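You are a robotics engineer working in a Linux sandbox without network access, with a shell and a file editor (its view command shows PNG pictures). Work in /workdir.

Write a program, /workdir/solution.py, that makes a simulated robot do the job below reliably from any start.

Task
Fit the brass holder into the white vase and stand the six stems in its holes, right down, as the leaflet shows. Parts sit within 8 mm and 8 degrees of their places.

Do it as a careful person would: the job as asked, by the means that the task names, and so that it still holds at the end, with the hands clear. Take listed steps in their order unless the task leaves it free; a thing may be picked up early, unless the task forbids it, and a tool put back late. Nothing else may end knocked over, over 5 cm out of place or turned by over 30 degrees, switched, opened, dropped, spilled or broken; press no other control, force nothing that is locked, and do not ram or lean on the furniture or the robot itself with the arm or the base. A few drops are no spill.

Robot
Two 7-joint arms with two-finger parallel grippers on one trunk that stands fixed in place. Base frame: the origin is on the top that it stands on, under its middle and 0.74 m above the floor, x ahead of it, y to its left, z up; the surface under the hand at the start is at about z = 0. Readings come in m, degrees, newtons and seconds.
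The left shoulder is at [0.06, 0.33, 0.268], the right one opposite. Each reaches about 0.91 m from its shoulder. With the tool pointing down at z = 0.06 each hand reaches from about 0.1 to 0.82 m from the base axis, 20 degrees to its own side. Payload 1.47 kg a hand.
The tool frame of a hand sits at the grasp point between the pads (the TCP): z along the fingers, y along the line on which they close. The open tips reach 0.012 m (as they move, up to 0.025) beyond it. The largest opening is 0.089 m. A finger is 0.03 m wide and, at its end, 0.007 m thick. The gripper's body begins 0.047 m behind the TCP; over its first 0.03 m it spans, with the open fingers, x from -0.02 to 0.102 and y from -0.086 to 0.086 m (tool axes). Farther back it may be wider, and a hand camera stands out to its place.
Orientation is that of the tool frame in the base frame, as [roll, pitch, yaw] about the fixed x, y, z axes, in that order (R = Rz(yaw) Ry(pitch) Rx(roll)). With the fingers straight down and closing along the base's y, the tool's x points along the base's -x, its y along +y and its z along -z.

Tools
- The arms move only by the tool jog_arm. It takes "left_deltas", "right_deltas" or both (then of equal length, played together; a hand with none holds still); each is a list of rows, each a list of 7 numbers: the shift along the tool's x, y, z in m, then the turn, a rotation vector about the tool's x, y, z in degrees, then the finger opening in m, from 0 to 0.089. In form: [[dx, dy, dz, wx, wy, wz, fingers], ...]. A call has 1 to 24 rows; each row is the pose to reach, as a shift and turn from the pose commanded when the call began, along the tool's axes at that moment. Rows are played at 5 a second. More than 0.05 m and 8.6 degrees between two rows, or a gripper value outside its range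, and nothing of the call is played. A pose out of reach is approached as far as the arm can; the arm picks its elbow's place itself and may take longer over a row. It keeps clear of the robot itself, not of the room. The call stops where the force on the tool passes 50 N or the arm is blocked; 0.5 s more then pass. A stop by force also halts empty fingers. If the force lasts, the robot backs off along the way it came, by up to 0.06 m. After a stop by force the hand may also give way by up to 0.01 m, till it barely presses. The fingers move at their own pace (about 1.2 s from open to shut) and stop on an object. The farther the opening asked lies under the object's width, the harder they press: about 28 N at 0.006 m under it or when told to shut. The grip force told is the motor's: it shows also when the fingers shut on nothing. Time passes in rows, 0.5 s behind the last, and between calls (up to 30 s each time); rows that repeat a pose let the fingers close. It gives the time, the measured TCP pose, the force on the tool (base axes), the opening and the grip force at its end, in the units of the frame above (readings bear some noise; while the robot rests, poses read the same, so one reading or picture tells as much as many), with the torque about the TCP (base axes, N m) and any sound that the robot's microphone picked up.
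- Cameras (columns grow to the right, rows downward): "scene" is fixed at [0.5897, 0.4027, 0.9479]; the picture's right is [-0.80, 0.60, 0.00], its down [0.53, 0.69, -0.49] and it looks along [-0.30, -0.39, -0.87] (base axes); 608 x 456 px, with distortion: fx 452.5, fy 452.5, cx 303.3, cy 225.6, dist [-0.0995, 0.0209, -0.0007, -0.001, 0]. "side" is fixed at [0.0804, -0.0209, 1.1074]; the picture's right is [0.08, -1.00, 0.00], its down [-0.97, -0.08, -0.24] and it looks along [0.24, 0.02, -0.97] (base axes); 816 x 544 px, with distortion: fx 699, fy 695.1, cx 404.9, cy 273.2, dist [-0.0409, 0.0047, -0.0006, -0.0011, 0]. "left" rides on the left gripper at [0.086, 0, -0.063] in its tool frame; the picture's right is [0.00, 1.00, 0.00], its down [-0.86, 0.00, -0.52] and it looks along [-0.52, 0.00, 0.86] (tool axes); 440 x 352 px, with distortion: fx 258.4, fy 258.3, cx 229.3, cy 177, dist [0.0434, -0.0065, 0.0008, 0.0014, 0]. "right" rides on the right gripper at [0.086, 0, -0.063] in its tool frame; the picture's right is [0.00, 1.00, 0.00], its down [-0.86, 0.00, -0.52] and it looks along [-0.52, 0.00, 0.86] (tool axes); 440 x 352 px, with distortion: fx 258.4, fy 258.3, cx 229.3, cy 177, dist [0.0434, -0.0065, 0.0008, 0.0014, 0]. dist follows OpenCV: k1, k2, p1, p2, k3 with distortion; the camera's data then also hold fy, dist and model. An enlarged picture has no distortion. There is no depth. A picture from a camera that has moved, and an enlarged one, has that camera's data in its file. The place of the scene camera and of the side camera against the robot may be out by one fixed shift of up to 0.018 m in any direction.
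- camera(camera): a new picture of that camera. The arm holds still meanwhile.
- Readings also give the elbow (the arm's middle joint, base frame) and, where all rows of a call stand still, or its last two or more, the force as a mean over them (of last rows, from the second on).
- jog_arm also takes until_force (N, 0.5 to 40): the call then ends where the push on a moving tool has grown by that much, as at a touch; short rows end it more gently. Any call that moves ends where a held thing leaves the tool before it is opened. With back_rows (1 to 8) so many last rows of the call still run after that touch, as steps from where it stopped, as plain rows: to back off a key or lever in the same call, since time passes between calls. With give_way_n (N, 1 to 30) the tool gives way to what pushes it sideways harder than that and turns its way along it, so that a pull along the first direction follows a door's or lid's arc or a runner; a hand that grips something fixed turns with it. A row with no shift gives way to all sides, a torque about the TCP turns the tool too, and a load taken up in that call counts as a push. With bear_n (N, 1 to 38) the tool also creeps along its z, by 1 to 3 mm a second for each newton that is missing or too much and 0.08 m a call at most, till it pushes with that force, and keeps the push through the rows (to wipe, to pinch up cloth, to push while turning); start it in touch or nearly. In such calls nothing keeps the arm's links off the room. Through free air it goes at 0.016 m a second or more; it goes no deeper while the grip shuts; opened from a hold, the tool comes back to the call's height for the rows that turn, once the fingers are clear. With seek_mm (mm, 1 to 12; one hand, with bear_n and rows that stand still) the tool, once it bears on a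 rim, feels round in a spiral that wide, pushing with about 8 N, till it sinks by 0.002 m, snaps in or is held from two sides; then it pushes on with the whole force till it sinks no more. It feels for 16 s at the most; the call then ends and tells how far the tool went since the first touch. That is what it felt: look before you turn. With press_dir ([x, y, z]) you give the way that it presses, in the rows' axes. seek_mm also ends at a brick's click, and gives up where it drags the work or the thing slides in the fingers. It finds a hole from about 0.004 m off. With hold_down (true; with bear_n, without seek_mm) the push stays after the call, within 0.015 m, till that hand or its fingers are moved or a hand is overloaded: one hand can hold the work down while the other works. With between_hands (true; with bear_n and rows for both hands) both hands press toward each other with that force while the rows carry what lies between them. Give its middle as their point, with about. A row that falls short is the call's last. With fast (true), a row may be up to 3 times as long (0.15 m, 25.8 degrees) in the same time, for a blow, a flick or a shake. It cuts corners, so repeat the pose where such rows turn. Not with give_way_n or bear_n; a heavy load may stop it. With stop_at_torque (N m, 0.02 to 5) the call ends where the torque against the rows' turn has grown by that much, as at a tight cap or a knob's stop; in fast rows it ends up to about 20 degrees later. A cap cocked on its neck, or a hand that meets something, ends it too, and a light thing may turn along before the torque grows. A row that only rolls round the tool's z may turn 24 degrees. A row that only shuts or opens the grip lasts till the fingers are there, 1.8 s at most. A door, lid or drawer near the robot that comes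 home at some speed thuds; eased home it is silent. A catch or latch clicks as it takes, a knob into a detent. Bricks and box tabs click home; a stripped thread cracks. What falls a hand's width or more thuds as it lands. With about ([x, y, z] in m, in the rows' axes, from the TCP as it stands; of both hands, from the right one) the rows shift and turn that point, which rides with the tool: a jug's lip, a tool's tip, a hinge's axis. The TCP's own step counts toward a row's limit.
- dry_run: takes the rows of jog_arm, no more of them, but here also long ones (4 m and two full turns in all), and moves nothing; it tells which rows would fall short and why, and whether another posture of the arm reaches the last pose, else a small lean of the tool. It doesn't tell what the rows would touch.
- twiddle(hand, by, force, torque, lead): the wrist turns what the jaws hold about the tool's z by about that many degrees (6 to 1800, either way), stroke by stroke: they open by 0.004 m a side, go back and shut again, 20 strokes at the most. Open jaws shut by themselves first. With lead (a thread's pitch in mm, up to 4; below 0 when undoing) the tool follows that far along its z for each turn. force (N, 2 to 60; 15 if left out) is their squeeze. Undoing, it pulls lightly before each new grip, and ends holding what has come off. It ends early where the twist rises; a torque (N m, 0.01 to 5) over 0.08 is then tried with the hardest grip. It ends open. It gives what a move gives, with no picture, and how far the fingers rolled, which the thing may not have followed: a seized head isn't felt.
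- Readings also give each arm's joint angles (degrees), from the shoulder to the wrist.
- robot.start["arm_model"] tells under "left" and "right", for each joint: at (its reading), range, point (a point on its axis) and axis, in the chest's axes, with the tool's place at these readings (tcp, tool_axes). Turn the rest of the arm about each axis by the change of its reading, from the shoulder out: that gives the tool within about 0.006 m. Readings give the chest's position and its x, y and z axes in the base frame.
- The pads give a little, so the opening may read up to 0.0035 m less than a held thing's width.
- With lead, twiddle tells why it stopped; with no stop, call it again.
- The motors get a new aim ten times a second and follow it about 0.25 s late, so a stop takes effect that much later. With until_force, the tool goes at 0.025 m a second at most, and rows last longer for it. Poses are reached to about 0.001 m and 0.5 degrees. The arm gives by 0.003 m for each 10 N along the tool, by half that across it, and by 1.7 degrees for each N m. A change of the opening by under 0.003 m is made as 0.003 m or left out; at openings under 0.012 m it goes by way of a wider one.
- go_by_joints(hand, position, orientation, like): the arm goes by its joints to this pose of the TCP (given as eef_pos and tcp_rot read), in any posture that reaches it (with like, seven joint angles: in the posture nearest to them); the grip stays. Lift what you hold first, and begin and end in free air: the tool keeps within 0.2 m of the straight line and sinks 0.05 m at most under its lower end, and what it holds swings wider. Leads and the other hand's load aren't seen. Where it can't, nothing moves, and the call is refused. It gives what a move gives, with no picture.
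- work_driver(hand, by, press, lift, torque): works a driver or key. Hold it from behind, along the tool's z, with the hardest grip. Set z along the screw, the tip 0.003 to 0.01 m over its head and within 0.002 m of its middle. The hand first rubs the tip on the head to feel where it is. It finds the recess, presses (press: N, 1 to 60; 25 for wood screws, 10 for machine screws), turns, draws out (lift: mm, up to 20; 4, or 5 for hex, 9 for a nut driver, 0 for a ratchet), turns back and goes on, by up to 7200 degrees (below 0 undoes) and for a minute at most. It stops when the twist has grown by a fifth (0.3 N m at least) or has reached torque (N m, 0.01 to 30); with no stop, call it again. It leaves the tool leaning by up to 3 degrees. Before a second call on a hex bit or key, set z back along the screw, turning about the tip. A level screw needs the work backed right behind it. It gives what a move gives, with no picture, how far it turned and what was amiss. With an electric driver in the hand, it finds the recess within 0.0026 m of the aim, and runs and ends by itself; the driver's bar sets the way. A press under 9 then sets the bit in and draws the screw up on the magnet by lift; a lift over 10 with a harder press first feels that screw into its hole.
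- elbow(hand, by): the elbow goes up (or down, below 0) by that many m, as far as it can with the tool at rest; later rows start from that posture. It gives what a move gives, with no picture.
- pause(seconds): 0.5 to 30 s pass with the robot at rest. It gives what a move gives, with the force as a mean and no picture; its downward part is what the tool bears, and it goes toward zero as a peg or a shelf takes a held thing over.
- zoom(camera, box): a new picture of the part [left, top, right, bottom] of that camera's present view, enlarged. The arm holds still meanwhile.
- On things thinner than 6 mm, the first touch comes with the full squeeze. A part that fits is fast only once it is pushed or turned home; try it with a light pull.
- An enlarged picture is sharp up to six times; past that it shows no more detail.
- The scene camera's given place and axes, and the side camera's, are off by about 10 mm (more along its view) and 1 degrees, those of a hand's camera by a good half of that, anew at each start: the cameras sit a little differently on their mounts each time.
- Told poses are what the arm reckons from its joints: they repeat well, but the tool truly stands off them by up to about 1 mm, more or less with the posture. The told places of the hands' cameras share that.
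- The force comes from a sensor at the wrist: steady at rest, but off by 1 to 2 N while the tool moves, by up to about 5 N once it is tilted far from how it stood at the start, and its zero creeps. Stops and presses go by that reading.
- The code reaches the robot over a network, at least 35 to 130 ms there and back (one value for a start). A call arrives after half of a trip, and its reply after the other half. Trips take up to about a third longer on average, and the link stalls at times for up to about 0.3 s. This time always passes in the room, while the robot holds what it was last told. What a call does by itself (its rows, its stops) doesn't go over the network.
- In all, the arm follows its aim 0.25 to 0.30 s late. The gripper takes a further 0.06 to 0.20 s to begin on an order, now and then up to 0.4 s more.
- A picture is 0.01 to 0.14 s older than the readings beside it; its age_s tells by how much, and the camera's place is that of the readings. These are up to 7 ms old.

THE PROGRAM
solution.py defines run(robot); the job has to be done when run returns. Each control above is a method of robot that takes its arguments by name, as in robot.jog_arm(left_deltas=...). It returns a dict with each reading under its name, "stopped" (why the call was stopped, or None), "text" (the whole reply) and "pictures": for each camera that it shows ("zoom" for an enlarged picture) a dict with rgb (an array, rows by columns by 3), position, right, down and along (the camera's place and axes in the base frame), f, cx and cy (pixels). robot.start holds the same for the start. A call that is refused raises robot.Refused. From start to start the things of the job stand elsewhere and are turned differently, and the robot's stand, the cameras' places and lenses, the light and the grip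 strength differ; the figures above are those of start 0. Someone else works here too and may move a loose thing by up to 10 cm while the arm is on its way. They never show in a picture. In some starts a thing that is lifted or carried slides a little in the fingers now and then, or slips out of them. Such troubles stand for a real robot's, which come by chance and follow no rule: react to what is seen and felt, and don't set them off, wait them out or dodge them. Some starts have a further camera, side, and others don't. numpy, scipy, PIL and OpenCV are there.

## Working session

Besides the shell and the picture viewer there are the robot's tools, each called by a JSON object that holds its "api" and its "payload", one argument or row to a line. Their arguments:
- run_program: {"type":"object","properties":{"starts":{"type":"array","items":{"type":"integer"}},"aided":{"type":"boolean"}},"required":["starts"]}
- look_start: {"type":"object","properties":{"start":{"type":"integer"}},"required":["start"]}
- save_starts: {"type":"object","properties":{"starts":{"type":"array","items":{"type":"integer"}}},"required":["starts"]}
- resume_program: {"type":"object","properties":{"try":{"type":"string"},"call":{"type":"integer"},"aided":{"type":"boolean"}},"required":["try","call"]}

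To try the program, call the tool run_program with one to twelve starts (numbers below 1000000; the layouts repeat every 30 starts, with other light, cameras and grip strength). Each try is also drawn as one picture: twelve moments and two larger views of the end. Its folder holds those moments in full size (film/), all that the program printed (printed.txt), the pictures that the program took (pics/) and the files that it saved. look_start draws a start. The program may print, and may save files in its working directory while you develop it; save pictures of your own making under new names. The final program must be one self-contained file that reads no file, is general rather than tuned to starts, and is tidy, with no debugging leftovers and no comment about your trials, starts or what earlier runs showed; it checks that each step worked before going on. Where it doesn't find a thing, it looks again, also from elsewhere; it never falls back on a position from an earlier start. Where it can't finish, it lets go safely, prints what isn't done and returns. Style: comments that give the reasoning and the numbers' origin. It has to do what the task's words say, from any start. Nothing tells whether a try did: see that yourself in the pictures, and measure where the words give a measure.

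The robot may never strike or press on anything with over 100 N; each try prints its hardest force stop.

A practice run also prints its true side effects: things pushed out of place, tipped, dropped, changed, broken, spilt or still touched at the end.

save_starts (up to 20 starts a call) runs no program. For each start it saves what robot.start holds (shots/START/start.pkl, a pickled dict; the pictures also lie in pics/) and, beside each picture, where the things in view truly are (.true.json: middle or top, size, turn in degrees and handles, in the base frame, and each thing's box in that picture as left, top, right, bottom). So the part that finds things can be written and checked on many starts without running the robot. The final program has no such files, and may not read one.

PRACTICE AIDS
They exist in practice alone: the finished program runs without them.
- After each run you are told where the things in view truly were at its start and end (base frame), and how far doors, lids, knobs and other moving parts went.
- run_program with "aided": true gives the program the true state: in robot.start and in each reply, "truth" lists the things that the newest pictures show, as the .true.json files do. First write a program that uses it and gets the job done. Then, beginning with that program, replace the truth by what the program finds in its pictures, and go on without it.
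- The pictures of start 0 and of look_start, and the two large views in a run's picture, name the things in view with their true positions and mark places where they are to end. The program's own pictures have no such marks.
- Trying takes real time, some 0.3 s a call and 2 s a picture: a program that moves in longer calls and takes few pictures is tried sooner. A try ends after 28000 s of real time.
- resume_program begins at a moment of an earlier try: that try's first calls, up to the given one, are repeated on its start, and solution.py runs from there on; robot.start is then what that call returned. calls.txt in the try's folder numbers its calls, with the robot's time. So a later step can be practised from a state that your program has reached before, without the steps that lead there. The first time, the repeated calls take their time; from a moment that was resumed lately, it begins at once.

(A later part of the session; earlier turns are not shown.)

{"api": "run_program", "payload": {
  "starts": [62,69,64,65,66,68],
  "aided": true
}}

```text
start 62: the program ran to its end; ended at 217 s after 203 calls; force stops 0; side effects: none; picture: runs/010_start62/film.png
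truly, at the start (base frame, m): white vase middle [0.425, -0.174, 0.043], turned 172.0 degrees; brass stem holder middle [0.305, -0.555, 0.031], turned 130.0 degrees; yellow drumstick flower middle [0.288, 0.278, 0.036], turned -80.0 degrees; long eucalyptus sprig middle [0.331, 0.22, 0.036], turned -80.0 degrees; short eucalyptus sprig middle [0.313, 0.135, 0.036], turned -80.0 degrees; yellow drumstick flower middle [0.325, 0.071, 0.036], turned -80.0 degrees; long eucalyptus sprig middle [0.347, -0.314, 0.036], turned -91.0 degrees; short eucalyptus sprig middle [0.313, -0.398, 0.036], turned -91.0 degrees; vase parts board middle [0.337, 0.185, 0.02], turned -80.0 degrees; vase leaflet middle [0.645, -0.139, 0.133], turned -90.0 degrees; vase fittings board middle [0.345, -0.414, 0.02], turned -91.0 degrees
truly, at the end (base frame, m): white vase middle [0.425, -0.174, 0.043], turned 172.0 degrees; brass stem holder middle [0.426, -0.174, 0.076], turned 172.0 degrees; yellow drumstick flower middle [0.486, -0.183, 0.156], turned 159.0 degrees; long eucalyptus sprig middle [0.453, -0.176, 0.193], turned 174.0 degrees; short eucalyptus sprig middle [0.521, -0.188, 0.147], turned -170.0 degrees; yellow drumstick flower middle [0.365, -0.165, 0.156], turned -156.0 degrees; long eucalyptus sprig middle [0.398, -0.175, 0.193], turned -3.0 degrees; short eucalyptus sprig middle [0.33, -0.161, 0.147], turned 174.0 degrees; vase fittings board middle [0.345, -0.414, 0.02], turned -91.0 degrees
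 err [ 0.2 -0.5  0.1] f [0.1 1.5 0.6] m [-0.03  0.05 -0.1 ] op 0.0044 None
INHAND pre short [ 0.4 -0.4 -0.5] tilt 33 32.6 op 0.0044 
right jog t 207.1 [ 0.3344 -0.152   0.1421] err [-4.3  0.6  6.2] f [-1.5  1.8  1.3] m [-0.04  0.13 -0.1 ] op 0.0044 stopped in row 15 (right hand): the force on the tool changed by as much as was asked; the commanded pose now lies on the row's line, as far along as the tool got
DEPTH short 5 [-0.0001  0.0012 -0.0444]
INHAND in short [-0.2 -0.8 -1. ] tilt 32 32.0 op 0.0044 
right jog t 208.3 [ 0.335  -0.1522  0.142 ] err [ 0.6 -0.2 -0.1] f [0.2 1.3 0.7] m [-0.02  0.05 -0.1 ] op 0.0201 None
right jog t 209.5 [ 0.3208 -0.1043  0.1749] err [ 0.3 -0.7  0.1] f [0.3 1.5 0.8] m [-0.03  0.07 -0.13] op 0.0201 None
right swing t 211.0 [ 49.  -3.   1. 114. -44.  72.  -1.] dq [-2.  0.  2. -0.  0.  0. -0.] None
right swing t 212.8 [ 52.  -2.  -9. 107. -52.  85.  -5.] dq [-10.   0.   9.  -0.   0.  -0.  -0.] None
right swing t 215.2 [ 15. -27. -11. 108. -10. 103. -35.] dq [-1.  0.  0. -0.  0.  0. -0.] None
right swing t 217.1 [-45. -25.   0. 120.   0.  85.  10.] dq [ 2.  0. -1.  0. -0.  0.  1.] None
{'name': 'white vase', 'centre': [0.425, -0.174, 0.043], 'size': [0.168, 0.056, 0.085], 'yaw': 172.0, 'tilt': 0, 'foot_top_z': [0.0, 0.085]}
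{'name': 'brass stem holder', 'centre': [0.426, -0.174, 0.076], 'size': [0.166, 0.052, 0.046], 'yaw': 172.0, 'tilt': 0, 'foot_top_z': [0.053, 0.099]}
{'name': 'yellow drumstick flower', 'centre': [0.486, -0.183, 0.156], 'size': [0.024, 0.024, 0.205], 'yaw': 159.0, 'tilt': 20, 'foot_top_z': [0.055, 0.257]}
{'name': 'long eucalyptus sprig', 'centre': [0.453, -0.176, 0.193], 'size': [0.037, 0.037, 0.269], 'yaw': 174.0, 'tilt': 8, 'foot_top_z': [0.057, 0.329]}
{'name': 'short eucalyptus sprig', 'centre': [0.521, -0.188, 0.147], 'size': [0.037, 0.037, 0.204], 'yaw': -170.0, 'tilt': 32, 'foot_top_z': [0.048, 0.246]}
{'name': 'yellow drumstick flower', 'centre': [0.365, -0.165, 0.156], 'size': [0.024, 0.024, 0.205], 'yaw': -156.0, 'tilt': 20, 'foot_top_z': [0.055, 0.258]}
{'name': 'long eucalyptus sprig', 'centre': [0.398, -0.175, 0.193], 'size': [0.037, 0.037, 0.269], 'yaw': -3.0, 'tilt': 9, 'foot_top_z': [0.057, 0.329]}
{'name': 'short eucalyptus sprig', 'centre': [0.33, -0.161, 0.147], 'size': [0.037, 0.037, 0.204], 'yaw': 174.0, 'tilt': 32, 'foot_top_z': [0.05, 0.244]}
{'name': 'vase fittings board', 'centre': [0.345, -0.414, 0.02], 'size': [0.27, 0.3, 0.04], 'yaw': -91.0, 'tilt': 0, 'foot_top_z': [0.0, 0.04]}

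start 69: the program ran to its end; ended at 231 s after 215 calls; force stops 0; side effects: none; picture: runs/010_start69/film.png
truly, at the start (base frame, m): white vase middle [0.448, -0.147, 0.043], turned 58.0 degrees; brass stem holder middle [0.353, -0.563, 0.03], turned -142.0 degrees; yellow drumstick flower middle [0.28, 0.286, 0.036], turned -91.0 degrees; long eucalyptus sprig middle [0.311, 0.22, 0.036], turned -91.0 degrees; short eucalyptus sprig middle [0.277, 0.141, 0.036], turned -91.0 degrees; yellow drumstick flower middle [0.276, 0.076, 0.036], turned -91.0 degrees; long eucalyptus sprig middle [0.317, -0.316, 0.036], turned -86.0 degrees; short eucalyptus sprig middle [0.29, -0.403, 0.036], turned -86.0 degrees; vase parts board middle [0.311, 0.185, 0.02], turned -91.0 degrees; vase leaflet middle [0.637, -0.063, 0.133], turned -91.0 degrees; vase fittings board middle [0.323, -0.416, 0.02], turned -86.0 degrees
truly, at the end (base frame, m): white vase middle [0.448, -0.147, 0.043], turned 58.0 degrees; brass stem holder middle [0.448, -0.147, 0.076], turned 58.0 degrees; yellow drumstick flower middle [0.416, -0.199, 0.156], turned -153.0 degrees; long eucalyptus sprig middle [0.435, -0.172, 0.193], turned 46.0 degrees; short eucalyptus sprig middle [0.397, -0.228, 0.147], turned 48.0 degrees; yellow drumstick flower middle [0.481, -0.096, 0.156], turned -124.0 degrees; long eucalyptus sprig middle [0.462, -0.123, 0.193], turned -117.0 degrees; short eucalyptus sprig middle [0.499, -0.066, 0.147], turned -138.0 degrees; vase fittings board middle [0.323, -0.416, 0.02], turned -86.0 degrees
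short [ 0.4  0.  -0.4] tilt 32 32.3 op 0.0044 
SIDE 90
right jog t 218.2 [ 0.5034 -0.0408  0.1845] err [-0.2 -0.1 -0.3] f [0.  0.3 0.4] m [ 0.13  0.11 -0.01] op 0.0044 None
INHAND pre short [-0.1 -0.3 -0.8] tilt 32 32.3 op 0.0044 
right jog t 221.9 [ 0.4891 -0.0634  0.1419] err [2.  3.7 6. ] f [1.  1.1 1.4] m [ 0.19  0.1  -0.03] op 0.0044 stopped in row 15 (right hand): the force on the tool changed by as much as was asked; the commanded pose now lies on the row's line, as far along as the tool got
DEPTH short 5 [-0.0001 -0.0007 -0.0446]
INHAND in short [-0.6  0.2 -0.4] tilt 32 32.3 op 0.0044 
right jog t 223.2 [ 0.4892 -0.0634  0.1419] err [0.1 0.  0. ] f [0.  0.6 0.6] m [ 0.13  0.12 -0.02] op 0.02 None
right jog t 224.4 [ 0.4614 -0.0219  0.1745] err [ 0.6 -0.3  0.1] f [-0.2  0.5  0.2] m [ 0.07  0.08 -0.02] op 0.02 None
right swing t 226.3 [  40.  -16.   14.  108.  -14.   89. -138.] dq [ 0.  0. -0. -0. -0.  0.  0.] None
right swing t 228.2 [  32.  -22.   -4.   98.   -2.   92. -144.] dq [-0. -0.  0.  0.  0.  0.  0.] None
right swing t 231.3 [-45. -25.   0. 120.   0.  85. -84.] dq [ 3.  0. -2. -0. -1.  0.  1.] None
{'name': 'white vase', 'centre': [0.448, -0.147, 0.043], 'size': [0.168, 0.056, 0.085], 'yaw': 58.0, 'tilt': 0, 'foot_top_z': [0.0, 0.085]}
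{'name': 'brass stem holder', 'centre': [0.448, -0.147, 0.076], 'size': [0.166, 0.052, 0.046], 'yaw': 58.0, 'tilt': 0, 'foot_top_z': [0.053, 0.099]}
{'name': 'yellow drumstick flower', 'centre': [0.416, -0.199, 0.156], 'size': [0.024, 0.024, 0.205], 'yaw': -153.0, 'tilt': 20, 'foot_top_z': [0.055, 0.258]}
{'name': 'long eucalyptus sprig', 'centre': [0.435, -0.172, 0.193], 'size': [0.037, 0.037, 0.269], 'yaw': 46.0, 'tilt': 8, 'foot_top_z': [0.057, 0.33]}
{'name': 'short eucalyptus sprig', 'centre': [0.397, -0.228, 0.147], 'size': [0.037, 0.037, 0.204], 'yaw': 48.0, 'tilt': 32, 'foot_top_z': [0.049, 0.245]}
{'name': 'yellow drumstick flower', 'centre': [0.481, -0.096, 0.156], 'size': [0.024, 0.024, 0.205], 'yaw': -124.0, 'tilt': 20, 'foot_top_z': [0.056, 0.257]}
{'name': 'long eucalyptus sprig', 'centre': [0.462, -0.123, 0.193], 'size': [0.037, 0.037, 0.269], 'yaw': -117.0, 'tilt': 8, 'foot_top_z': [0.057, 0.329]}
{'name': 'short eucalyptus sprig', 'centre': [0.499, -0.066, 0.147], 'size': [0.037, 0.037, 0.204], 'yaw': -138.0, 'tilt': 32, 'foot_top_z': [0.049, 0.246]}
{'name': 'vase fittings board', 'centre': [0.323, -0.416, 0.02], 'size': [0.27, 0.3, 0.04], 'yaw': -86.0, 'tilt': 0, 'foot_top_z': [0.0, 0.04]}

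start 64: the program ran to its end; ended at 210 s after 196 calls; force stops 0; side effects: none; picture: runs/010_start64/film.png
truly, at the start (base frame, m): white vase middle [0.349, -0.07, 0.043], turned 128.0 degrees; brass stem holder middle [0.322, -0.521, 0.032], turned 13.0 degrees; yellow drumstick flower middle [0.296, 0.328, 0.036], turned -87.0 degrees; long eucalyptus sprig middle [0.331, 0.265, 0.036], turned -87.0 degrees; short eucalyptus sprig middle [0.303, 0.184, 0.036], turned -87.0 degrees; yellow drumstick flower middle [0.307, 0.119, 0.036], turned -87.0 degrees; long eucalyptus sprig middle [0.319, -0.336, 0.036], turned -77.0 degrees; short eucalyptus sprig middle [0.307, -0.427, 0.036], turned -77.0 degrees; vase parts board middle [0.333, 0.23, 0.02], turned -87.0 degrees; vase leaflet middle [0.631, -0.061, 0.133], turned -90.0 degrees; vase fittings board middle [0.343, -0.434, 0.02], turned -77.0 degrees
truly, at the end (base frame, m): white vase middle [0.349, -0.07, 0.043], turned 128.0 degrees; brass stem holder middle [0.349, -0.07, 0.076], turned 128.0 degrees; yellow drumstick flower middle [0.387, -0.118, 0.156], turned 125.0 degrees; long eucalyptus sprig middle [0.333, -0.048, 0.193], turned 130.0 degrees; short eucalyptus sprig middle [0.29, 0.006, 0.147], turned 108.0 degrees; yellow drumstick flower middle [0.312, -0.021, 0.156], turned 112.0 degrees; long eucalyptus sprig middle [0.368, -0.09, 0.193], turned -10.0 degrees; short eucalyptus sprig middle [0.408, -0.146, 0.147], turned -28.0 degrees; vase fittings board middle [0.343, -0.434, 0.02], turned -77.0 degrees
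17
right swing t 196.9 [-18.  -0.  -9. 130.   5.  99. 135.] dq [-4. -0.  4.  0. -0. -0.  0.] None
right swing t 199.2 [-18.  -4.  -1. 149.  68.  81.  64.] dq [ 5. -0. -5.  0. -0. -0.  0.] None
INHAND look short [0.5 0.4 0.7] tilt 33 32.6 op 0.0043 
SIDE -60
right jog t 200.8 [ 0.419  -0.1721  0.1824] err [0.2 0.1 0.1] f [ 0.6  0.7 -1. ] m [0.09 0.01 0.09] op 0.0043 None
INHAND pre short [ 0.2  0.1 -0. ] tilt 33 32.6 op 0.0043 
right jog t 204.5 [ 0.4028 -0.1514  0.1406] err [ 3.2 -3.7  7.2] f [ 0.6  0.9 -2.8] m [-0.08 -0.07  0.09] op 0.0043 stopped in row 15 (right hand): the force on the tool changed by as much as was asked; the commanded pose now lies on the row's line, as far along as the tool got
DEPTH short 0 [ 0.0003  0.0011 -0.0433]
INHAND in short [-0.3 -0.1  0.6] tilt 32 32.0 op 0.0043 
right jog t 205.9 [ 0.403  -0.1515  0.1419] err [ 0.2 -0.1  1.3] f [ 0.5  0.8 -1. ] m [0.09 0.   0.07] op 0.02 None
right jog t 207.1 [ 0.3958 -0.2081  0.1622] err [-0.1 -0.8  1. ] f [ 0.4  0.8 -1. ] m [ 0.1  -0.01  0.05] op 0.02 None
right swing t 209.5 [-45. -25.   0. 120.   0.  85.  60.] dq [ 0. -0. -0.  0. -0.  0.  0.] None
{'name': 'white vase', 'centre': [0.349, -0.07, 0.043], 'size': [0.168, 0.056, 0.085], 'yaw': 128.0, 'tilt': 0, 'foot_top_z': [0.0, 0.085]}
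{'name': 'brass stem holder', 'centre': [0.349, -0.07, 0.076], 'size': [0.166, 0.052, 0.046], 'yaw': 128.0, 'tilt': 0, 'foot_top_z': [0.053, 0.099]}
{'name': 'yellow drumstick flower', 'centre': [0.387, -0.118, 0.156], 'size': [0.024, 0.024, 0.205], 'yaw': 125.0, 'tilt': 20, 'foot_top_z': [0.056, 0.257]}
{'name': 'long eucalyptus sprig', 'centre': [0.333, -0.048, 0.193], 'size': [0.037, 0.037, 0.269], 'yaw': 130.0, 'tilt': 8, 'foot_top_z': [0.057, 0.329]}
{'name': 'short eucalyptus sprig', 'centre': [0.29, 0.006, 0.147], 'size': [0.037, 0.037, 0.204], 'yaw': 108.0, 'tilt': 32, 'foot_top_z': [0.048, 0.246]}
{'name': 'yellow drumstick flower', 'centre': [0.312, -0.021, 0.156], 'size': [0.024, 0.024, 0.205], 'yaw': 112.0, 'tilt': 20, 'foot_top_z': [0.055, 0.258]}
{'name': 'long eucalyptus sprig', 'centre': [0.368, -0.09, 0.193], 'size': [0.037, 0.037, 0.269], 'yaw': -10.0, 'tilt': 8, 'foot_top_z': [0.056, 0.33]}
{'name': 'short eucalyptus sprig', 'centre': [0.408, -0.146, 0.147], 'size': [0.037, 0.037, 0.204], 'yaw': -28.0, 'tilt': 32, 'foot_top_z': [0.048, 0.246]}
{'name': 'vase fittings board', 'centre': [0.343, -0.434, 0.02], 'size': [0.27, 0.3, 0.04], 'yaw': -77.0, 'tilt': 0, 'foot_top_z': [0.0, 0.04]}

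start 65: the program ran to its end; ended at 307 s after 341 calls; force stops 0; side effects: none; picture: runs/010_start65/film.png
truly, at the start (base frame, m): white vase middle [0.326, -0.085, 0.043], turned 165.0 degrees; brass stem holder middle [0.317, -0.489, 0.032], turned -22.0 degrees; yellow drumstick flower middle [0.288, 0.353, 0.036], turned -88.0 degrees; long eucalyptus sprig middle [0.322, 0.289, 0.036], turned -88.0 degrees; short eucalyptus sprig middle [0.292, 0.208, 0.036], turned -88.0 degrees; yellow drumstick flower middle [0.294, 0.143, 0.036], turned -88.0 degrees; long eucalyptus sprig middle [0.34, -0.28, 0.036], turned -87.0 degrees; short eucalyptus sprig middle [0.312, -0.366, 0.036], turned -87.0 degrees; vase parts board middle [0.324, 0.254, 0.02], turned -88.0 degrees; vase leaflet middle [0.596, 0.008, 0.133], turned -90.0 degrees; vase fittings board middle [0.346, -0.38, 0.02], turned -87.0 degrees
truly, at the end (base frame, m): white vase middle [0.326, -0.085, 0.043], turned 165.0 degrees; brass stem holder middle [0.325, -0.085, 0.076], turned -15.0 degrees; yellow drumstick flower middle [0.384, -0.102, 0.156], turned 147.0 degrees; long eucalyptus sprig middle [0.298, -0.078, 0.193], turned -121.0 degrees; short eucalyptus sprig middle [0.418, -0.11, 0.147], turned 148.0 degrees; yellow drumstick flower middle [0.266, -0.069, 0.156], turned 175.0 degrees; long eucalyptus sprig middle [0.352, -0.091, 0.193], turned 180.0 degrees; short eucalyptus sprig middle [0.233, -0.059, 0.147], turned 140.0 degrees; vase fittings board middle [0.346, -0.379, 0.02], turned -87.0 degrees
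eft swing t 294.7 [ 56.  38. -45.  92.  73. 100.  87.] dq [-1. -0.  1. -0. -0. -0.  0.] None
INHAND look short [ 0.7  0.  -0.4] tilt 32 32.6 op 0.0044 
SIDE 90
left jog t 296.2 [ 0.4437 -0.1067  0.1844] err [-0.3  0.4 -0.4] f [-0.4  2.2  3.8] m [ 0.19 -0.33  0.2 ] op 0.0044 None
INHAND pre short [ 0.6 -0.6 -0.4] tilt 32 32.5 op 0.0044 
left jog t 300.0 [ 0.4172 -0.1001  0.1419] err [ 3.3 -1.1  6. ] f [0.1 2.1 4.5] m [ 0.14 -0.42  0.21] op 0.0044 stopped in row 15 (left hand): the force on the tool changed by as much as was asked; the commanded pose now lies on the row's line, as far along as the tool got
DEPTH short 0 [-0.0002 -0.     -0.045 ]
INHAND in short [-0.2 -0.1 -0.2] tilt 32 32.3 op 0.0044 
left jog t 301.4 [ 0.4173 -0.1002  0.1419] err [ 0.1 -0.1  0. ] f [-0.3  2.4  3.7] m [ 0.16 -0.3   0.2 ] op 0.02 None
left jog t 302.6 [ 0.4487 -0.0608  0.1748] err [-0.4  0.2  0.4] f [-0.5  2.2  3.7] m [ 0.16 -0.33  0.2 ] op 0.02 None
left swing t 305.4 [  6.   6. -21. 109.  36.  90.  84.] dq [ 1. -0. -1.  0.  0. -0. -0.] None
left swing t 307.2 [-45. -25.   0. 120.   0.  85.  84.] dq [ 1. -0. -1.  0.  0. -0.  0.] None
{'name': 'white vase', 'centre': [0.326, -0.085, 0.043], 'size': [0.168, 0.056, 0.085], 'yaw': 165.0, 'tilt': 0, 'foot_top_z': [0.0, 0.085]}
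{'name': 'brass stem holder', 'centre': [0.325, -0.085, 0.076], 'size': [0.166, 0.052, 0.046], 'yaw': -15.0, 'tilt': 0, 'foot_top_z': [0.053, 0.099]}
{'name': 'yellow drumstick flower', 'centre': [0.384, -0.102, 0.156], 'size': [0.024, 0.024, 0.205], 'yaw': 147.0, 'tilt': 20, 'foot_top_z': [0.055, 0.258]}
{'name': 'long eucalyptus sprig', 'centre': [0.298, -0.078, 0.193], 'size': [0.037, 0.037, 0.269], 'yaw': -121.0, 'tilt': 8, 'foot_top_z': [0.057, 0.33]}
{'name': 'short eucalyptus sprig', 'centre': [0.418, -0.11, 0.147], 'size': [0.037, 0.037, 0.204], 'yaw': 148.0, 'tilt': 32, 'foot_top_z': [0.048, 0.246]}
{'name': 'yellow drumstick flower', 'centre': [0.266, -0.069, 0.156], 'size': [0.024, 0.024, 0.205], 'yaw': 175.0, 'tilt': 20, 'foot_top_z': [0.056, 0.257]}
{'name': 'long eucalyptus sprig', 'centre': [0.352, -0.091, 0.193], 'size': [0.037, 0.037, 0.269], 'yaw': 180.0, 'tilt': 8, 'foot_top_z': [0.057, 0.33]}
{'name': 'short eucalyptus sprig', 'centre': [0.233, -0.059, 0.147], 'size': [0.037, 0.037, 0.204], 'yaw': 140.0, 'tilt': 32, 'foot_top_z': [0.048, 0.246]}
{'name': 'vase fittings board', 'centre': [0.346, -0.379, 0.02], 'size': [0.27, 0.3, 0.04], 'yaw': -87.0, 'tilt': 0, 'foot_top_z': [0.0, 0.04]}

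start 66: the program ran to its end; ended at 205 s after 201 calls; force stops 0; side effects: none; picture: runs/010_start66/film.png
truly, at the start (base frame, m): white vase middle [0.356, -0.166, 0.043], turned -28.0 degrees; brass stem holder middle [0.302, -0.532, 0.032], turned 154.0 degrees; yellow drumstick flower middle [0.347, 0.343, 0.036], turned -92.0 degrees; long eucalyptus sprig middle [0.377, 0.277, 0.036], turned -92.0 degrees; short eucalyptus sprig middle [0.342, 0.198, 0.036], turned -92.0 degrees; yellow drumstick flower middle [0.34, 0.133, 0.036], turned -92.0 degrees; long eucalyptus sprig middle [0.331, -0.326, 0.036], turned -84.0 degrees; short eucalyptus sprig middle [0.308, -0.414, 0.036], turned -84.0 degrees; vase leaflet middle [0.631, -0.168, 0.133], turned -93.0 degrees; vase parts board middle [0.376, 0.242, 0.02], turned -92.0 degrees; vase fittings board middle [0.342, -0.425, 0.02], turned -84.0 degrees
truly, at the end (base frame, m): white vase middle [0.356, -0.166, 0.043], turned -28.0 degrees; brass stem holder middle [0.357, -0.167, 0.076], turned 152.0 degrees; yellow drumstick flower middle [0.303, -0.137, 0.156], turned 169.0 degrees; long eucalyptus sprig middle [0.333, -0.152, 0.193], turned 163.0 degrees; short eucalyptus sprig middle [0.272, -0.121, 0.147], turned 164.0 degrees; yellow drumstick flower middle [0.411, -0.195, 0.156], turned 148.0 degrees; long eucalyptus sprig middle [0.382, -0.179, 0.193], turned -17.0 degrees; short eucalyptus sprig middle [0.441, -0.212, 0.147], turned -43.0 degrees; vase fittings board middle [0.342, -0.425, 0.02], turned -84.0 degrees
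0.  -0. ] f [-0.5  0.2  0. ] m [ 0.   -0.01  0.05] op 0.0045 None
INHAND pre short [ 0.6 -0.1 -1.3] tilt 32 32.4 op 0.0045 
left jog t 194.5 [ 0.2766 -0.1139  0.1413] err [-3.7  1.8  6.7] f [-0.2 -0.4  0.8] m [-0.08 -0.01  0.01] op 0.0045 stopped in row 15 (left hand): the force on the tool changed by as much as was asked; the commanded pose now lies on the row's line, as far along as the tool got
DEPTH short 0 [-0.0005  0.     -0.0441]
INHAND in short [ 0.4 -0.2 -1.1] tilt 32 32.5 op 0.0045 
left jog t 195.8 [ 0.2767 -0.1138  0.1412] err [ 0.1  0.1 -0.1] f [-0.2  0.   0.2] m [0.02 0.01 0.03] op 0.02 None
left jog t 197.0 [ 0.27   -0.06    0.1671] err [-0.4  0.2 -0.2] f [0.3 0.3 0.5] m [ 0.05  0.03 -0.03] op 0.02 None
left swing t 198.9 [ -68.   38.   91.  114. -116.   -2. -137.] dq [-0. -0. -0. -0. -1. -0.  1.] None
left swing t 200.9 [ -27.   24.   72.  134.  -91.   60. -133.] dq [ 2. -2. -3.  0.  1. -2.  0.] None
left swing t 203.4 [ -35.   -1.   35.  127.  -45.   72. -140.] dq [-2. -0.  2. -0.  0. -0. -0.] None
left swing t 205.0 [ -45.  -25.    0.  120.    0.   85. -148.] dq [ 3. -0. -2.  0. -1. -0.  1.] None
{'name': 'white vase', 'centre': [0.356, -0.166, 0.043], 'size': [0.168, 0.056, 0.085], 'yaw': -28.0, 'tilt': 0, 'foot_top_z': [0.0, 0.085]}
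{'name': 'brass stem holder', 'centre': [0.357, -0.167, 0.076], 'size': [0.166, 0.052, 0.046], 'yaw': 152.0, 'tilt': 0, 'foot_top_z': [0.053, 0.099]}
{'name': 'yellow drumstick flower', 'centre': [0.303, -0.137, 0.156], 'size': [0.024, 0.024, 0.205], 'yaw': 169.0, 'tilt': 20, 'foot_top_z': [0.055, 0.258]}
{'name': 'long eucalyptus sprig', 'centre': [0.333, -0.152, 0.193], 'size': [0.037, 0.037, 0.269], 'yaw': 163.0, 'tilt': 8, 'foot_top_z': [0.057, 0.33]}
{'name': 'short eucalyptus sprig', 'centre': [0.272, -0.121, 0.147], 'size': [0.037, 0.037, 0.204], 'yaw': 164.0, 'tilt': 32, 'foot_top_z': [0.049, 0.245]}
{'name': 'yellow drumstick flower', 'centre': [0.411, -0.195, 0.156], 'size': [0.024, 0.024, 0.205], 'yaw': 148.0, 'tilt': 20, 'foot_top_z': [0.056, 0.257]}
{'name': 'long eucalyptus sprig', 'centre': [0.382, -0.179, 0.193], 'size': [0.037, 0.037, 0.269], 'yaw': -17.0, 'tilt': 8, 'foot_top_z': [0.057, 0.329]}
{'name': 'short eucalyptus sprig', 'centre': [0.441, -0.212, 0.147], 'size': [0.037, 0.037, 0.204], 'yaw': -43.0, 'tilt': 32, 'foot_top_z': [0.049, 0.245]}
{'name': 'vase fittings board', 'centre': [0.342, -0.425, 0.02], 'size': [0.27, 0.3, 0.04], 'yaw': -84.0, 'tilt': 0, 'foot_top_z': [0.0, 0.04]}

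start 68: the program ran to its end; ended at 202 s after 204 calls; force stops 0; side effects: none; picture: runs/010_start68/film.png
truly, at the start (base frame, m): white vase middle [0.429, -0.111, 0.043], turned -161.0 degrees; brass stem holder middle [0.321, -0.478, 0.032], turned 9.0 degrees; yellow drumstick flower middle [0.254, 0.269, 0.036], turned -80.0 degrees; long eucalyptus sprig middle [0.298, 0.211, 0.036], turned -80.0 degrees; short eucalyptus sprig middle [0.28, 0.126, 0.036], turned -80.0 degrees; yellow drumstick flower middle [0.292, 0.062, 0.036], turned -80.0 degrees; long eucalyptus sprig middle [0.333, -0.294, 0.036], turned -81.0 degrees; short eucalyptus sprig middle [0.314, -0.383, 0.036], turned -81.0 degrees; vase leaflet middle [0.646, -0.148, 0.133], turned -88.0 degrees; vase fittings board middle [0.349, -0.393, 0.02], turned -81.0 degrees; vase parts board middle [0.304, 0.176, 0.02], turned -80.0 degrees
truly, at the end (base frame, m): white vase middle [0.429, -0.111, 0.043], turned -161.0 degrees; brass stem holder middle [0.43, -0.111, 0.076], turned 19.0 degrees; yellow drumstick flower middle [0.487, -0.09, 0.156], turned 177.0 degrees; long eucalyptus sprig middle [0.456, -0.101, 0.193], turned -161.0 degrees; short eucalyptus sprig middle [0.52, -0.079, 0.147], turned -158.0 degrees; yellow drumstick flower middle [0.372, -0.132, 0.156], turned -149.0 degrees; long eucalyptus sprig middle [0.403, -0.119, 0.193], turned -158.0 degrees; short eucalyptus sprig middle [0.339, -0.143, 0.147], turned 39.0 degrees; vase fittings board middle [0.349, -0.393, 0.02], turned -81.0 degrees
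 t 189.4 [-84. -46.  75. 130.  28.  91.  80.] dq [ 1.  2. -0.  0. -1. -1.  1.] None
right swing t 191.8 [-60. -37.  44. 151.  63.  98.  -3.] dq [ 4.  2. -3.  0. -1. -2.  1.] None
INHAND look short [ 0.3 -0.1 -0. ] tilt 32 32.6 op 0.0044 
SIDE 105
right jog t 193.2 [ 0.3203 -0.1579  0.1858] err [-0.4 -0.2 -0.3] f [ 0.3  0.1 -0.4] m [-0.01  0.04  0.03] op 0.0044 None
INHAND pre short [ 1.   0.2 -0.1] tilt 32 32.5 op 0.0044 
right jog t 196.8 [ 0.3467 -0.149   0.1426] err [-3.4 -1.4  5.5] f [-1.   0.2  0.7] m [-0.05  0.17  0.07] op 0.0044 stopped in row 15 (right hand): the force on the tool changed by as much as was asked; the commanded pose now lies on the row's line, as far along as the tool got
DEPTH short 5 [ 0.     -0.0005 -0.0454]
INHAND in short [0.7 0.  0.3] tilt 32 32.3 op 0.0044 
right jog t 198.0 [ 0.3467 -0.149   0.1425] err [ 0.   0.  -0.1] f [ 0.4  0.4 -0.4] m [-0.03  0.04  0.05] op 0.02 None
right jog t 199.0 [ 0.3515 -0.1945  0.181 ] err [ 0.3 -0.  -0.5] f [ 0.1  0.6 -0.5] m [-0.03  0.03  0.  ] op 0.02 None
right swing t 201.8 [-45. -25.   0. 120.   0.  85.  -4.] dq [-1.  0.  1.  0.  0.  0. -0.] None
{'name': 'white vase', 'centre': [0.429, -0.111, 0.043], 'size': [0.168, 0.056, 0.085], 'yaw': -161.0, 'tilt': 0, 'foot_top_z': [0.0, 0.085]}
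{'name': 'brass stem holder', 'centre': [0.43, -0.111, 0.076], 'size': [0.166, 0.052, 0.046], 'yaw': 19.0, 'tilt': 0, 'foot_top_z': [0.053, 0.099]}
{'name': 'yellow drumstick flower', 'centre': [0.487, -0.09, 0.156], 'size': [0.024, 0.024, 0.205], 'yaw': 177.0, 'tilt': 20, 'foot_top_z': [0.055, 0.258]}
{'name': 'long eucalyptus sprig', 'centre': [0.456, -0.101, 0.193], 'size': [0.037, 0.037, 0.269], 'yaw': -161.0, 'tilt': 8, 'foot_top_z': [0.057, 0.329]}
{'name': 'short eucalyptus sprig', 'centre': [0.52, -0.079, 0.147], 'size': [0.037, 0.037, 0.204], 'yaw': -158.0, 'tilt': 32, 'foot_top_z': [0.05, 0.244]}
{'name': 'yellow drumstick flower', 'centre': [0.372, -0.132, 0.156], 'size': [0.024, 0.024, 0.205], 'yaw': -149.0, 'tilt': 20, 'foot_top_z': [0.056, 0.257]}
{'name': 'long eucalyptus sprig', 'centre': [0.403, -0.119, 0.193], 'size': [0.037, 0.037, 0.269], 'yaw': -158.0, 'tilt': 8, 'foot_top_z': [0.057, 0.329]}
{'name': 'short eucalyptus sprig', 'centre': [0.339, -0.143, 0.147], 'size': [0.037, 0.037, 0.204], 'yaw': 39.0, 'tilt': 32, 'foot_top_z': [0.048, 0.246]}
{'name': 'vase fittings board', 'centre': [0.349, -0.393, 0.02], 'size': [0.27, 0.3, 0.04], 'yaw': -81.0, 'tilt': 0, 'foot_top_z': [0.0, 0.04]}
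```

```bash
cd /workdir; for r in runs/010_*; do echo $r; grep -E "CHANGED|MOVED|DROPPED|JAMMED|TROUBLE|REFUSED|SEAT|MOUNT" $r/printed.txt | cut -c1-220; grep -E "^HELD" $r/printed.txt | awk '{printf "%s; ", $0}' | cut -c1-330; echo; grep INHAND $r/printed.txt | python3 -c "
import sys,re
for l in sys.stdin:
    v=[float(x) for x in re.search(r'\[(.*?)\]',l).group(1).split()]
    if max(map(abs,v))>2: print(l.strip()[:150])
"; done; grep -c swing runs/010_start65/printed.txt
```

```text
runs/010_start62
MOUNT left 1.0 1.0 [ 1.1  5.2 -6.3]
MOUNT right 1.0 1.0 [-0.5 -1.5  8.6]
CHANGED holder_lifted {'name': 'brass stem holder', 'centre': [0.305, -0.555, 0.152], 'size': [0.166, 0.052, 0.046], 'yaw': 130.0, 'tilt': 8, 'foot_top_z': [0.119, 0.185]}
CHANGED vase_a {'name': 'brass stem holder', 'centre': [0.424, -0.292, 0.207], 'size': [0.166, 0.052, 0.046], 'yaw': 172.0, 'tilt': 1, 'foot_top_z': [0.183, 0.23]}
CHANGED vase_b {'name': 'brass stem holder', 'centre': [0.456, -0.063, 0.207], 'size': [0.166, 0.052, 0.046], 'yaw': 172.0, 'tilt': 1, 'foot_top_z': [0.183, 0.23]}
CHANGED holder_pre {'name': 'brass stem holder', 'centre': [0.425, -0.172, 0.115], 'size': [0.166, 0.052, 0.046], 'yaw': 172.0, 'tilt': 0, 'foot_top_z': [0.091, 0.138]}
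SEAT [ 0.74217925  0.50578052 28.93625324]
JAMMED
CHANGED holder_seated {'name': 'brass stem holder', 'centre': [0.425, -0.173, 0.076], 'size': [0.166, 0.052, 0.046], 'yaw': 172.0, 'tilt': 0, 'foot_top_z': [0.053, 0.099]}
HELD lifted 0.97 [ 0.4 -0.3 -0.5] [ 0.7 -0.2  0. ] 0.052; HELD a 0.97 [ 0.4 -0.3 -0.5] [ 0.9 -0.2  0. ] 0.052; HELD b 0.96 [ 0.4 -0.3 -0.5] [ 1.  -0.3  0.1] 0.052; HELD pre 0.96 [ 0.4 -0.3 -0.6] [ 1.3 -0.2  0.1] 0.052; 

INHAND in long [3.4 0.7 0.8] tilt 7 6.6 op 0.0044
runs/010_start64
MOUNT left 0.98 1.0 [ 4.6 -1.3 -0.2]
MOUNT right 1.0 1.0 [-4.4 -0.2  4.6]
CHANGED holder_lifted {'name': 'brass stem holder', 'centre': [0.322, -0.52, 0.152], 'size': [0.166, 0.052, 0.046], 'yaw': 13.0, 'tilt': 0, 'foot_top_z': [0.128, 0.175]}
CHANGED vase_a {'name': 'brass stem holder', 'centre': [0.249, -0.129, 0.207], 'size': [0.166, 0.052, 0.046], 'yaw': 128.0, 'tilt': 1, 'foot_top_z': [0.183, 0.23]}
CHANGED vase_b {'name': 'brass stem holder', 'centre': [0.431, 0.012, 0.206], 'size': [0.166, 0.052, 0.046], 'yaw': 128.0, 'tilt': 1, 'foot_top_z': [0.182, 0.23]}
CHANGED holder_pre {'name': 'brass stem holder', 'centre': [0.348, -0.07, 0.113], 'size': [0.166, 0.052, 0.046], 'yaw': 128.0, 'tilt': 0, 'foot_top_z': [0.09, 0.137]}
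SEAT [ 0.49664431  0.60360292 -0.64585277]
CHANGED holder_seated {'name': 'brass stem holder', 'centre': [0.349, -0.07, 0.076], 'size': [0.166, 0.052, 0.046], 'yaw': 128.0, 'tilt': 0, 'foot_top_z': [0.053, 0.099]}
HELD lifted 0.97 [-0.4  0.2 -0.1] [-0.5  0.2 -0.1] 0.0521; HELD a 0.99 [-0.5  0.2 -0.2] [-0.2  0.2 -0.1] 0.0521; HELD b 0.97 [-0.5  0.2 -0.1] [-0.2  0.2 -0.1] 0.0521; HELD pre 0.98 [-0.5  0.2 -0.2] [-0.2  0.2 -0.2] 0.0521; 

runs/010_start65
MOUNT left 0.99 1.0 [-3.  -1.5  0.3]
MOUNT right 1.0 1.0 [-5.8 -2.9  2.7]
CHANGED holder_lifted {'name': 'brass stem holder', 'centre': [0.316, -0.489, 0.152], 'size': [0.166, 0.052, 0.046], 'yaw': -22.0, 'tilt': 0, 'foot_top_z': [0.129, 0.175]}
CHANGED vase_a {'name': 'brass stem holder', 'centre': [0.309, -0.199, 0.205], 'size': [0.166, 0.052, 0.046], 'yaw': -15.0, 'tilt': 1, 'foot_top_z': [0.181, 0.229]}
CHANGED vase_b {'name': 'brass stem holder', 'centre': [0.369, 0.023, 0.205], 'size': [0.166, 0.052, 0.046], 'yaw': -15.0, 'tilt': 1, 'foot_top_z': [0.181, 0.229]}
CHANGED holder_pre {'name': 'brass stem holder', 'centre': [0.326, -0.085, 0.114], 'size': [0.166, 0.052, 0.046], 'yaw': -15.0, 'tilt': 0, 'foot_top_z': [0.091, 0.137]}
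SEAT [-0.09119547  0.33064566 -0.75465597]
CHANGED holder_seated {'name': 'brass stem holder', 'centre': [0.326, -0.085, 0.076], 'size': [0.166, 0.052, 0.046], 'yaw': -15.0, 'tilt': 0, 'foot_top_z': [0.053, 0.099]}
right REFUSED [ 59.   1. -10.  89.  -8.  74. -61.] [ 81.  26.  -4.  95. -18. 112.  19.] it found no way there; nothing moved
right REFUSED [ 66.  14.  -3.  92. -14.  93. -20.] [ 81.  26.  -4.  95. -18. 112.  19.] it found no way there; nothing moved
right REFUSED [ 72.  20.  -2.  93. -16. 103.  -0.] [ 81.  26.  -4.  95. -18. 112.  19.] it found no way there; nothing moved
right REFUSED [ 77.  26.  -1.  96. -16. 111.  12.] [ 81.  26.  -4.  95. -18. 112.  19.] it found no way there; nothing moved
right REFUSED [ 78.  26.  -1.  96. -17. 112.  16.] [ 81.  26.  -4.  95. -18. 112.  19.] it found no way there; nothing moved
right REFUSED [ 78.  26.  -1.  96. -17. 112.  16.] [ 80.  26.  -2.  95. -18. 112.  18.] it found no way there; nothing moved
right REFUSED [ 75.  23.  -1.  98. -17. 110.   8.] [ 81.  26.  -4.  95. -18. 112.  19.] it found no way there; nothing moved
right REFUSED [ 77.  25.  -1.  96. -18. 111.  14.] [ 81.  26.  -4.  95. -18. 112.  19.] it found no way there; nothing moved
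right REFUSED [ 78.  26.  -1.  96. -19. 112.  17.] [ 81.  26.  -4.  95. -18. 112.  19.] it found no way there; nothing moved
right REFUSED [ 75.  23.  -0.  96. -18. 111.   9.] [ 63.  28.  19.  94. -24. 115.  26.] it found no way there; nothing moved
right REFUSED [ 68.  26.  10.  95. -21. 114.  18.] [ 63.  28.  19.  94. -24. 115.  26.] it found no way there; nothing moved
right REFUSED [ 65.  26.  15.  95. -22. 114.  22.] [ 63.  28.  19.  94. -24. 115.  26.] it found no way there; nothing moved
right REFUSED [ 60.  25.  19.  96. -22. 114.  15.] [ 63.  28.  19.  94. -24. 115.  26.] it found no way there; nothing moved
right REFUSED [ 62.  26.  18.  95. -23. 114.  20.] [ 63.  28.  19.  94. -24. 115.  26.] it found no way there; nothing moved
right REFUSED [ 63.  27.  18.  95. -23. 115.  23.] [ 63.  28.  19.  94. -24. 115.  26.] it found no way there; nothing moved
right REFUSED [ 61.  25.  19.  97. -26. 113.  15.] [ 63.  28.  19.  94. -24. 115.  26.] it found no way there; nothing moved
right REFUSED [ 62.  26.  18.  95. -24. 114.  20.] [ 63.  28.  19.  94. -24. 115.  26.] it found no way there; nothing moved
right REFUSED [ 62.  26.  18.  95. -24. 114.  20.] [ 62.  27.  19.  95. -24. 115.  23.] it found no way there; nothing moved
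right REFUSED [ 45.  22.  17.  86. -26.  94. -19.] [ 40.  37.  50.  93. -32. 122.  37.] it found no way there; nothing moved
right REFUSED [ 42.  29.  33.  90. -29. 108.   9.] [ 40.  37.  50.  93. -32. 122.  37.] it found no way there; nothing moved
right REFUSED [ 42.  32.  40.  91. -30. 114.  23.] [ 40.  37.  50.  93. -32. 122.  37.] it found no way there; nothing moved
right REFUSED [ 28.   9.  40.  81. -11.  92. -47.] [ 40.  37.  50.  93. -32. 122.  37.] it found no way there; nothing moved
right REFUSED [ 35.  22.  44.  87. -21. 107.  -5.] [ 40.  37.  50.  93. -32. 122.  37.] it found no way there; nothing moved
right REFUSED [ 39.  29.  45.  90. -26. 114.  15.] [ 40.  37.  50.  93. -32. 122.  37.] it found no way there; nothing moved
right REFUSED [ 36.  22.  35.  86. -21. 109. -20.] [ 40.  37.  50.  93. -32. 122.  37.] it found no way there; nothing moved
right REFUSED [ 38.  30.  43.  89. -27. 116.   9.] [ 40.  37.  50.  93. -32. 122.  37.] it found no way there; nothing moved
right REFUSED [ 40.  33.  44.  91. -29. 119.  23.] [ 40.  37.  50.  93. -32. 122.  37.] it found no way there; nothing moved
right REFUSED [ 40.  33.  44.  91. -29. 119.  23.] [ 45.  33.  42.  93. -30. 120.  34.] it found no way there; nothing moved
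right REFUSED [ 42.  33.  43.  92. -29. 119.  29.] [ 45.  33.  42.  93. -30. 120.  34.] it found no way there; nothing moved
right REFUSED [ 44.  33.  43.  92. -30. 120.  32.] [ 45.  33.  42.  93. -30. 120.  34.] it found no way there; nothing moved
right REFUSED [ 42.  29.  42.  93. -28. 119.  23.] [ 45.  33.  42.  93. -30. 120.  34.] it found no way there; nothing moved
right REFUSED [ 45.  31.  41.  94. -29. 119.  28.] [ 45.  33.  42.  93. -30. 120.  34.] it found no way there; nothing moved
right REFUSED [ 46.  32.  40.  93. -29. 119.  30.] [ 45.  33.  42.  93. -30. 120.  34.] it found no way there; nothing moved
right REFUSED [ 45.  30.  40.  94. -28. 119.  22.] [ 45.  33.  42.  93. -30. 120.  34.] it found no way there; nothing moved
right REFUSED [ 47.  31.  39.  94. -28. 119.  27.] [ 45.  33.  42.  93. -30. 120.  34.] it found no way there; nothing moved
right REFUSED [ 47.  31.  39.  94. -28. 119.  27.] [ 46.  32.  41.  93. -29. 119.  31.] it found no way there; nothing moved
right REFUSED [ 47.  31.  39.  94. -28. 119.  27.] [ 63.  28.  18.  94. -23. 115.  26.] it found no way there; nothing moved
right REFUSED [ 47.  31.  39.  94. -28. 119.  27.] [ 55.  29.  28.  94. -26. 117.  26.] it found no way there; nothing moved
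right REFUSED [ 47.  31.  39.  94. -28. 119.  27.] [ 51.  30.  34.  94. -27. 118.  27.] it found no way there; nothing moved
right REFUSED [ 47.  28.  36.  95. -27. 117.  18.] [ 63.  28.  18.  94. -23. 115.  26.] it found no way there; nothing moved
right REFUSED [ 55.  28.  27.  95. -25. 116.  22.] [ 63.  28.  18.  94. -23. 115.  26.] it found no way there; nothing moved
right REFUSED [ 55.  28.  27.  95. -25. 116.  22.] [ 59.  28.  23.  95. -24. 116.  24.] it found no way there; nothing moved
right REFUSED [ 58.  19.  16.  94. -25. 108.   6.] [ 63.  28.  18.  94. -23. 115.  26.] it found no way there; nothing moved
right REFUSED [ 61.  23.  16.  94. -24. 112.  16.] [ 63.  28.  18.  94. -23. 115.  26.] it found no way there; nothing moved
right REFUSED [ 63.  25.  16.  94. -23. 114.  20.] [ 63.  28.  18.  94. -23. 115.  26.] it found no way there; nothing moved
right REFUSED [ 63.  25.  16.  94. -23. 114.  20.] [ 84.  26.  -7.  95. -17. 112.  18.] it found no way there; nothing moved
right REFUSED [ 73.  26.   6.  94. -21. 113.  20.] [ 84.  26.  -7.  95. -17. 112.  18.] it found no way there; nothing moved
right REFUSED [ 73.  26.   6.  94. -21. 113.  20.] [ 78.  26.  -1.  95. -19. 113.  19.] it found no way there; nothing moved
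right REFUSED [ 68.  24.   6.  95. -20. 112.   9.] [ 84.  26.  -7.  95. -17. 112.  18.] it found no way there; nothing moved
right REFUSED [ 75.  26.   1.  95. -19. 112.  14.] [ 84.  26.  -7.  95. -17. 112.  18.] it found no way there; nothing moved
right REFUSED [ 76.  26.   1.  95. -19. 113.  18.] [ 84.  26.  -7.  95. -17. 112.  18.] it found no way there; nothing moved
right REFUSED [ 78.  24.  -5.  96. -17. 111.   8.] [ 84.  26.  -7.  95. -17. 112.  18.] it found no way there; nothing moved
right REFUSED [ 80.  25.  -5.  95. -18. 112.  13.] [ 84.  26.  -7.  95. -17. 112.  18.] it found no way there; nothing moved
right REFUSED [ 81.  26.  -5.  95. -18. 112.  16.] [ 84.  26.  -7.  95. -17. 112.  18.] it found no way there; nothing moved
right REFUSED [ 29.  44.  65.  88. -33. 130.  37.] [ 30.  48.  68.  91. -40. 130.  48.] it found no way there; nothing moved
right REFUSED [ 31.  44.  63.  90. -35. 129.  40.] [ 30.  48.  68.  91. -40. 130.  48.] it found no way there; nothing moved
right REFUSED [ 30.  46.  66.  90. -37. 130.  44.] [ 30.  48.  68.  91. -40. 130.  48.] it found no way there; nothing moved
right REFUSED [ 29.  42.  64.  92. -38. 128.  36.] [ 30.  48.  68.  91. -40. 130.  48.] it found no way there; nothing moved
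right REFUSED [ 29.  46.  66.  91. -39. 129.  42.] [ 30.  48.  68.  91. -40. 130.  48.] it found no way there; nothing moved
right REFUSED [ 29.  48.  68.  91. -40. 130.  46.] [ 30.  48.  68.  91. -40. 130.  48.] it found no way there; nothing moved
right REFUSED [ 30.  23.  54.  92. -23. 105.  -2.] [ 30.  48.  68.  91. -40. 130.  48.] it found no way there; nothing moved
right REFUSED [ 30.  36.  61.  91. -32. 118.  23.] [ 30.  48.  68.  91. -40. 130.  48.] it found no way there; nothing moved
right REFUSED [ 32.  40.  61.  92. -34. 122.  34.] [ 30.  48.  68.  91. -40. 130.  48.] it found no way there; nothing moved
right REFUSED [ 54.  27.  22.  87. -11. 105. -35.] [106.  30. -34.  96. -10. 110.   9.] it found no way there; nothing moved
right REFUSED [ 78.  29.  -4.  91. -12. 107. -12.] [106.  30. -34.  96. -10. 110.   9.] it found no way there; nothing moved
right REFUSED [ 90.  29. -16.  93. -12. 109.  -0.] [106.  30. -34.  96. -10. 110.   9.] it found no way there; nothing moved
right REFUSED [ 85.  26. -15.  96. -11. 106. -14.] [106.  30. -34.  96. -10. 110.   9.] it found no way there; nothing moved
right REFUSED [ 93.  28. -22.  96. -12. 108.  -1.] [106.  30. -34.  96. -10. 110.   9.] it found no way there; nothing moved
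right REFUSED [ 97.  29. -25.  96. -12. 109.   5.] [106.  30. -34.  96. -10. 110.   9.] it found no way there; nothing moved
right REFUSED [ 97.  29. -25.  96. -12. 109.   5.] [ 97.  29. -23.  98.  -3. 110.  -8.] it found no way there; nothing moved
right REFUSED [ 97.  29. -25.  96. -12. 109.   5.] [ 97.  29. -24.  97.  -7. 109.  -1.] it found no way there; nothing moved
right REFUSED [ 97.  29. -25.  96. -12. 109.   5.] [ 97.  29. -24.  96. -10. 109.   2.] it found no way there; nothing moved
right REFUSED [ 14.   5.  58.  97.  -8. 108.  11.] [-73. -18. 144.  98.  -6. 107.  17.] it found no way there; nothing moved
HELD lifted 0.97 [-1.2  0.1 -1.9] [-0.4  0.4  0. ] 0.052; HELD a 0.97 [-1.2  0.2 -1.9] [-0.2  0.5 -0.1] 0.052; HELD b 0.96 [-1.2  0.2 -1.8] [-0.3  0.4  0. ] 0.052; HELD pre 0.96 [-1.2  0.2 -1.9] [-0.4  0.4  0. ] 0.052; 

runs/010_start66
MOUNT left 0.99 1.0 [-4.2 -7.  -0.2]
MOUNT right 0.99 1.0 [ 0.5 -0.5 -0.4]
CHANGED holder_lifted {'name': 'brass stem holder', 'centre': [0.301, -0.532, 0.152], 'size': [0.166, 0.052, 0.046], 'yaw': 154.0, 'tilt': 0, 'foot_top_z': [0.129, 0.175]}
CHANGED vase_a {'name': 'brass stem holder', 'centre': [0.315, -0.274, 0.207], 'size': [0.166, 0.052, 0.046], 'yaw': 152.0, 'tilt': 1, 'foot_top_z': [0.184, 0.23]}
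CHANGED vase_b {'name': 'brass stem holder', 'centre': [0.423, -0.071, 0.207], 'size': [0.166, 0.052, 0.046], 'yaw': 152.0, 'tilt': 1, 'foot_top_z': [0.183, 0.23]}
CHANGED holder_pre {'name': 'brass stem holder', 'centre': [0.356, -0.167, 0.114], 'size': [0.166, 0.052, 0.046], 'yaw': 152.0, 'tilt': 0, 'foot_top_z': [0.091, 0.137]}
SEAT [ 0.4098292  -0.18230251 -0.99938867]
CHANGED holder_seated {'name': 'brass stem holder', 'centre': [0.357, -0.166, 0.076], 'size': [0.166, 0.052, 0.046], 'yaw': 152.0, 'tilt': 0, 'foot_top_z': [0.053, 0.099]}
HELD lifted 0.97 [ 0.7 -0.2 -0.2] [0.6 0.2 0.1] 0.052; HELD a 0.97 [ 0.8 -0.2 -0.2] [0.4 0.1 0. ] 0.052; HELD b 0.98 [ 0.6 -0.2 -0.2] [0.6 0.2 0. ] 0.052; HELD pre 0.99 [ 0.6 -0.2 -0.2] [0.7 0.2 0.1] 0.052; 

runs/010_start68
MOUNT left 1.0 1.0 [ 6.8  4.3 -9.3]
MOUNT right 0.99 1.0 [-1.3 -1.5  6. ]
CHANGED holder_lifted {'name': 'brass stem holder', 'centre': [0.32, -0.478, 0.151], 'size': [0.166, 0.052, 0.046], 'yaw': 9.0, 'tilt': 0, 'foot_top_z': [0.128, 0.175]}
CHANGED vase_a {'name': 'brass stem holder', 'centre': [0.48, -0.214, 0.206], 'size': [0.166, 0.052, 0.046], 'yaw': 19.0, 'tilt': 2, 'foot_top_z': [0.183, 0.23]}
CHANGED vase_b {'name': 'brass stem holder', 'centre': [0.406, 0.002, 0.206], 'size': [0.166, 0.052, 0.046], 'yaw': 19.0, 'tilt': 1, 'foot_top_z': [0.182, 0.23]}
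CHANGED holder_pre {'name': 'brass stem holder', 'centre': [0.429, -0.111, 0.114], 'size': [0.166, 0.052, 0.046], 'yaw': 19.0, 'tilt': 1, 'foot_top_z': [0.09, 0.137]}
SEAT [ 0.1814865   0.20085432 -0.5820348 ]
CHANGED holder_seated {'name': 'brass stem holder', 'centre': [0.43, -0.111, 0.076], 'size': [0.166, 0.052, 0.046], 'yaw': 19.0, 'tilt': 0, 'foot_top_z': [0.053, 0.099]}
HELD lifted 0.92 [-0.6  0.3 -0.2] [-1.4 -0.2  0.1] 0.052; HELD a 0.93 [-0.9  0.3 -0.4] [-1.3 -0.1 -0. ] 0.052; HELD b 0.93 [-0.8  0.3 -0.3] [-0.8 -0.2 -0. ] 0.052; HELD pre 0.91 [-0.8  0.3 -0.4] [-1.2 -0.2  0. ] 0.052; 

runs/010_start69
MOUNT left 1.0 1.0 [ 0.9  1.2 -0.3]
MOUNT right 1.0 1.0 [ 1.5 -3.6 -3.3]
CHANGED holder_lifted {'name': 'brass stem holder', 'centre': [0.352, -0.563, 0.151], 'size': [0.166, 0.052, 0.046], 'yaw': -142.0, 'tilt': 8, 'foot_top_z': [0.119, 0.183]}
CHANGED vase_a {'name': 'brass stem holder', 'centre': [0.539, -0.22, 0.198], 'size': [0.166, 0.052, 0.046], 'yaw': 58.0, 'tilt': 0, 'foot_top_z': [0.175, 0.222]}
CHANGED vase_b {'name': 'brass stem holder', 'centre': [0.343, -0.098, 0.198], 'size': [0.166, 0.052, 0.046], 'yaw': 58.0, 'tilt': 0, 'foot_top_z': [0.174, 0.221]}
CHANGED holder_pre {'name': 'brass stem holder', 'centre': [0.448, -0.147, 0.114], 'size': [0.166, 0.052, 0.046], 'yaw': 58.0, 'tilt': 0, 'foot_top_z': [0.091, 0.137]}
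SEAT [ 0.554329   -0.02490809 -1.18259466]
CHANGED holder_seated {'name': 'brass stem holder', 'centre': [0.449, -0.147, 0.076], 'size': [0.166, 0.052, 0.046], 'yaw': 58.0, 'tilt': 0, 'foot_top_z': [0.053, 0.099]}
HELD lifted 0.99 [ 0.5 -0.1 -0.1] [-0.1 -0.1 -0. ] 0.052; HELD a 0.97 [ 0.9 -0.2 -9. ] [ 0.5  0.1 -0.1] 0.052; HELD b 0.94 [ 0.8 -0.2 -9. ] [ 0.3 -0.  -0. ] 0.052; HELD pre 0.94 [ 0.8 -0.2 -9. ] [ 0.3  0.1 -0.1] 0.052; 

111
```

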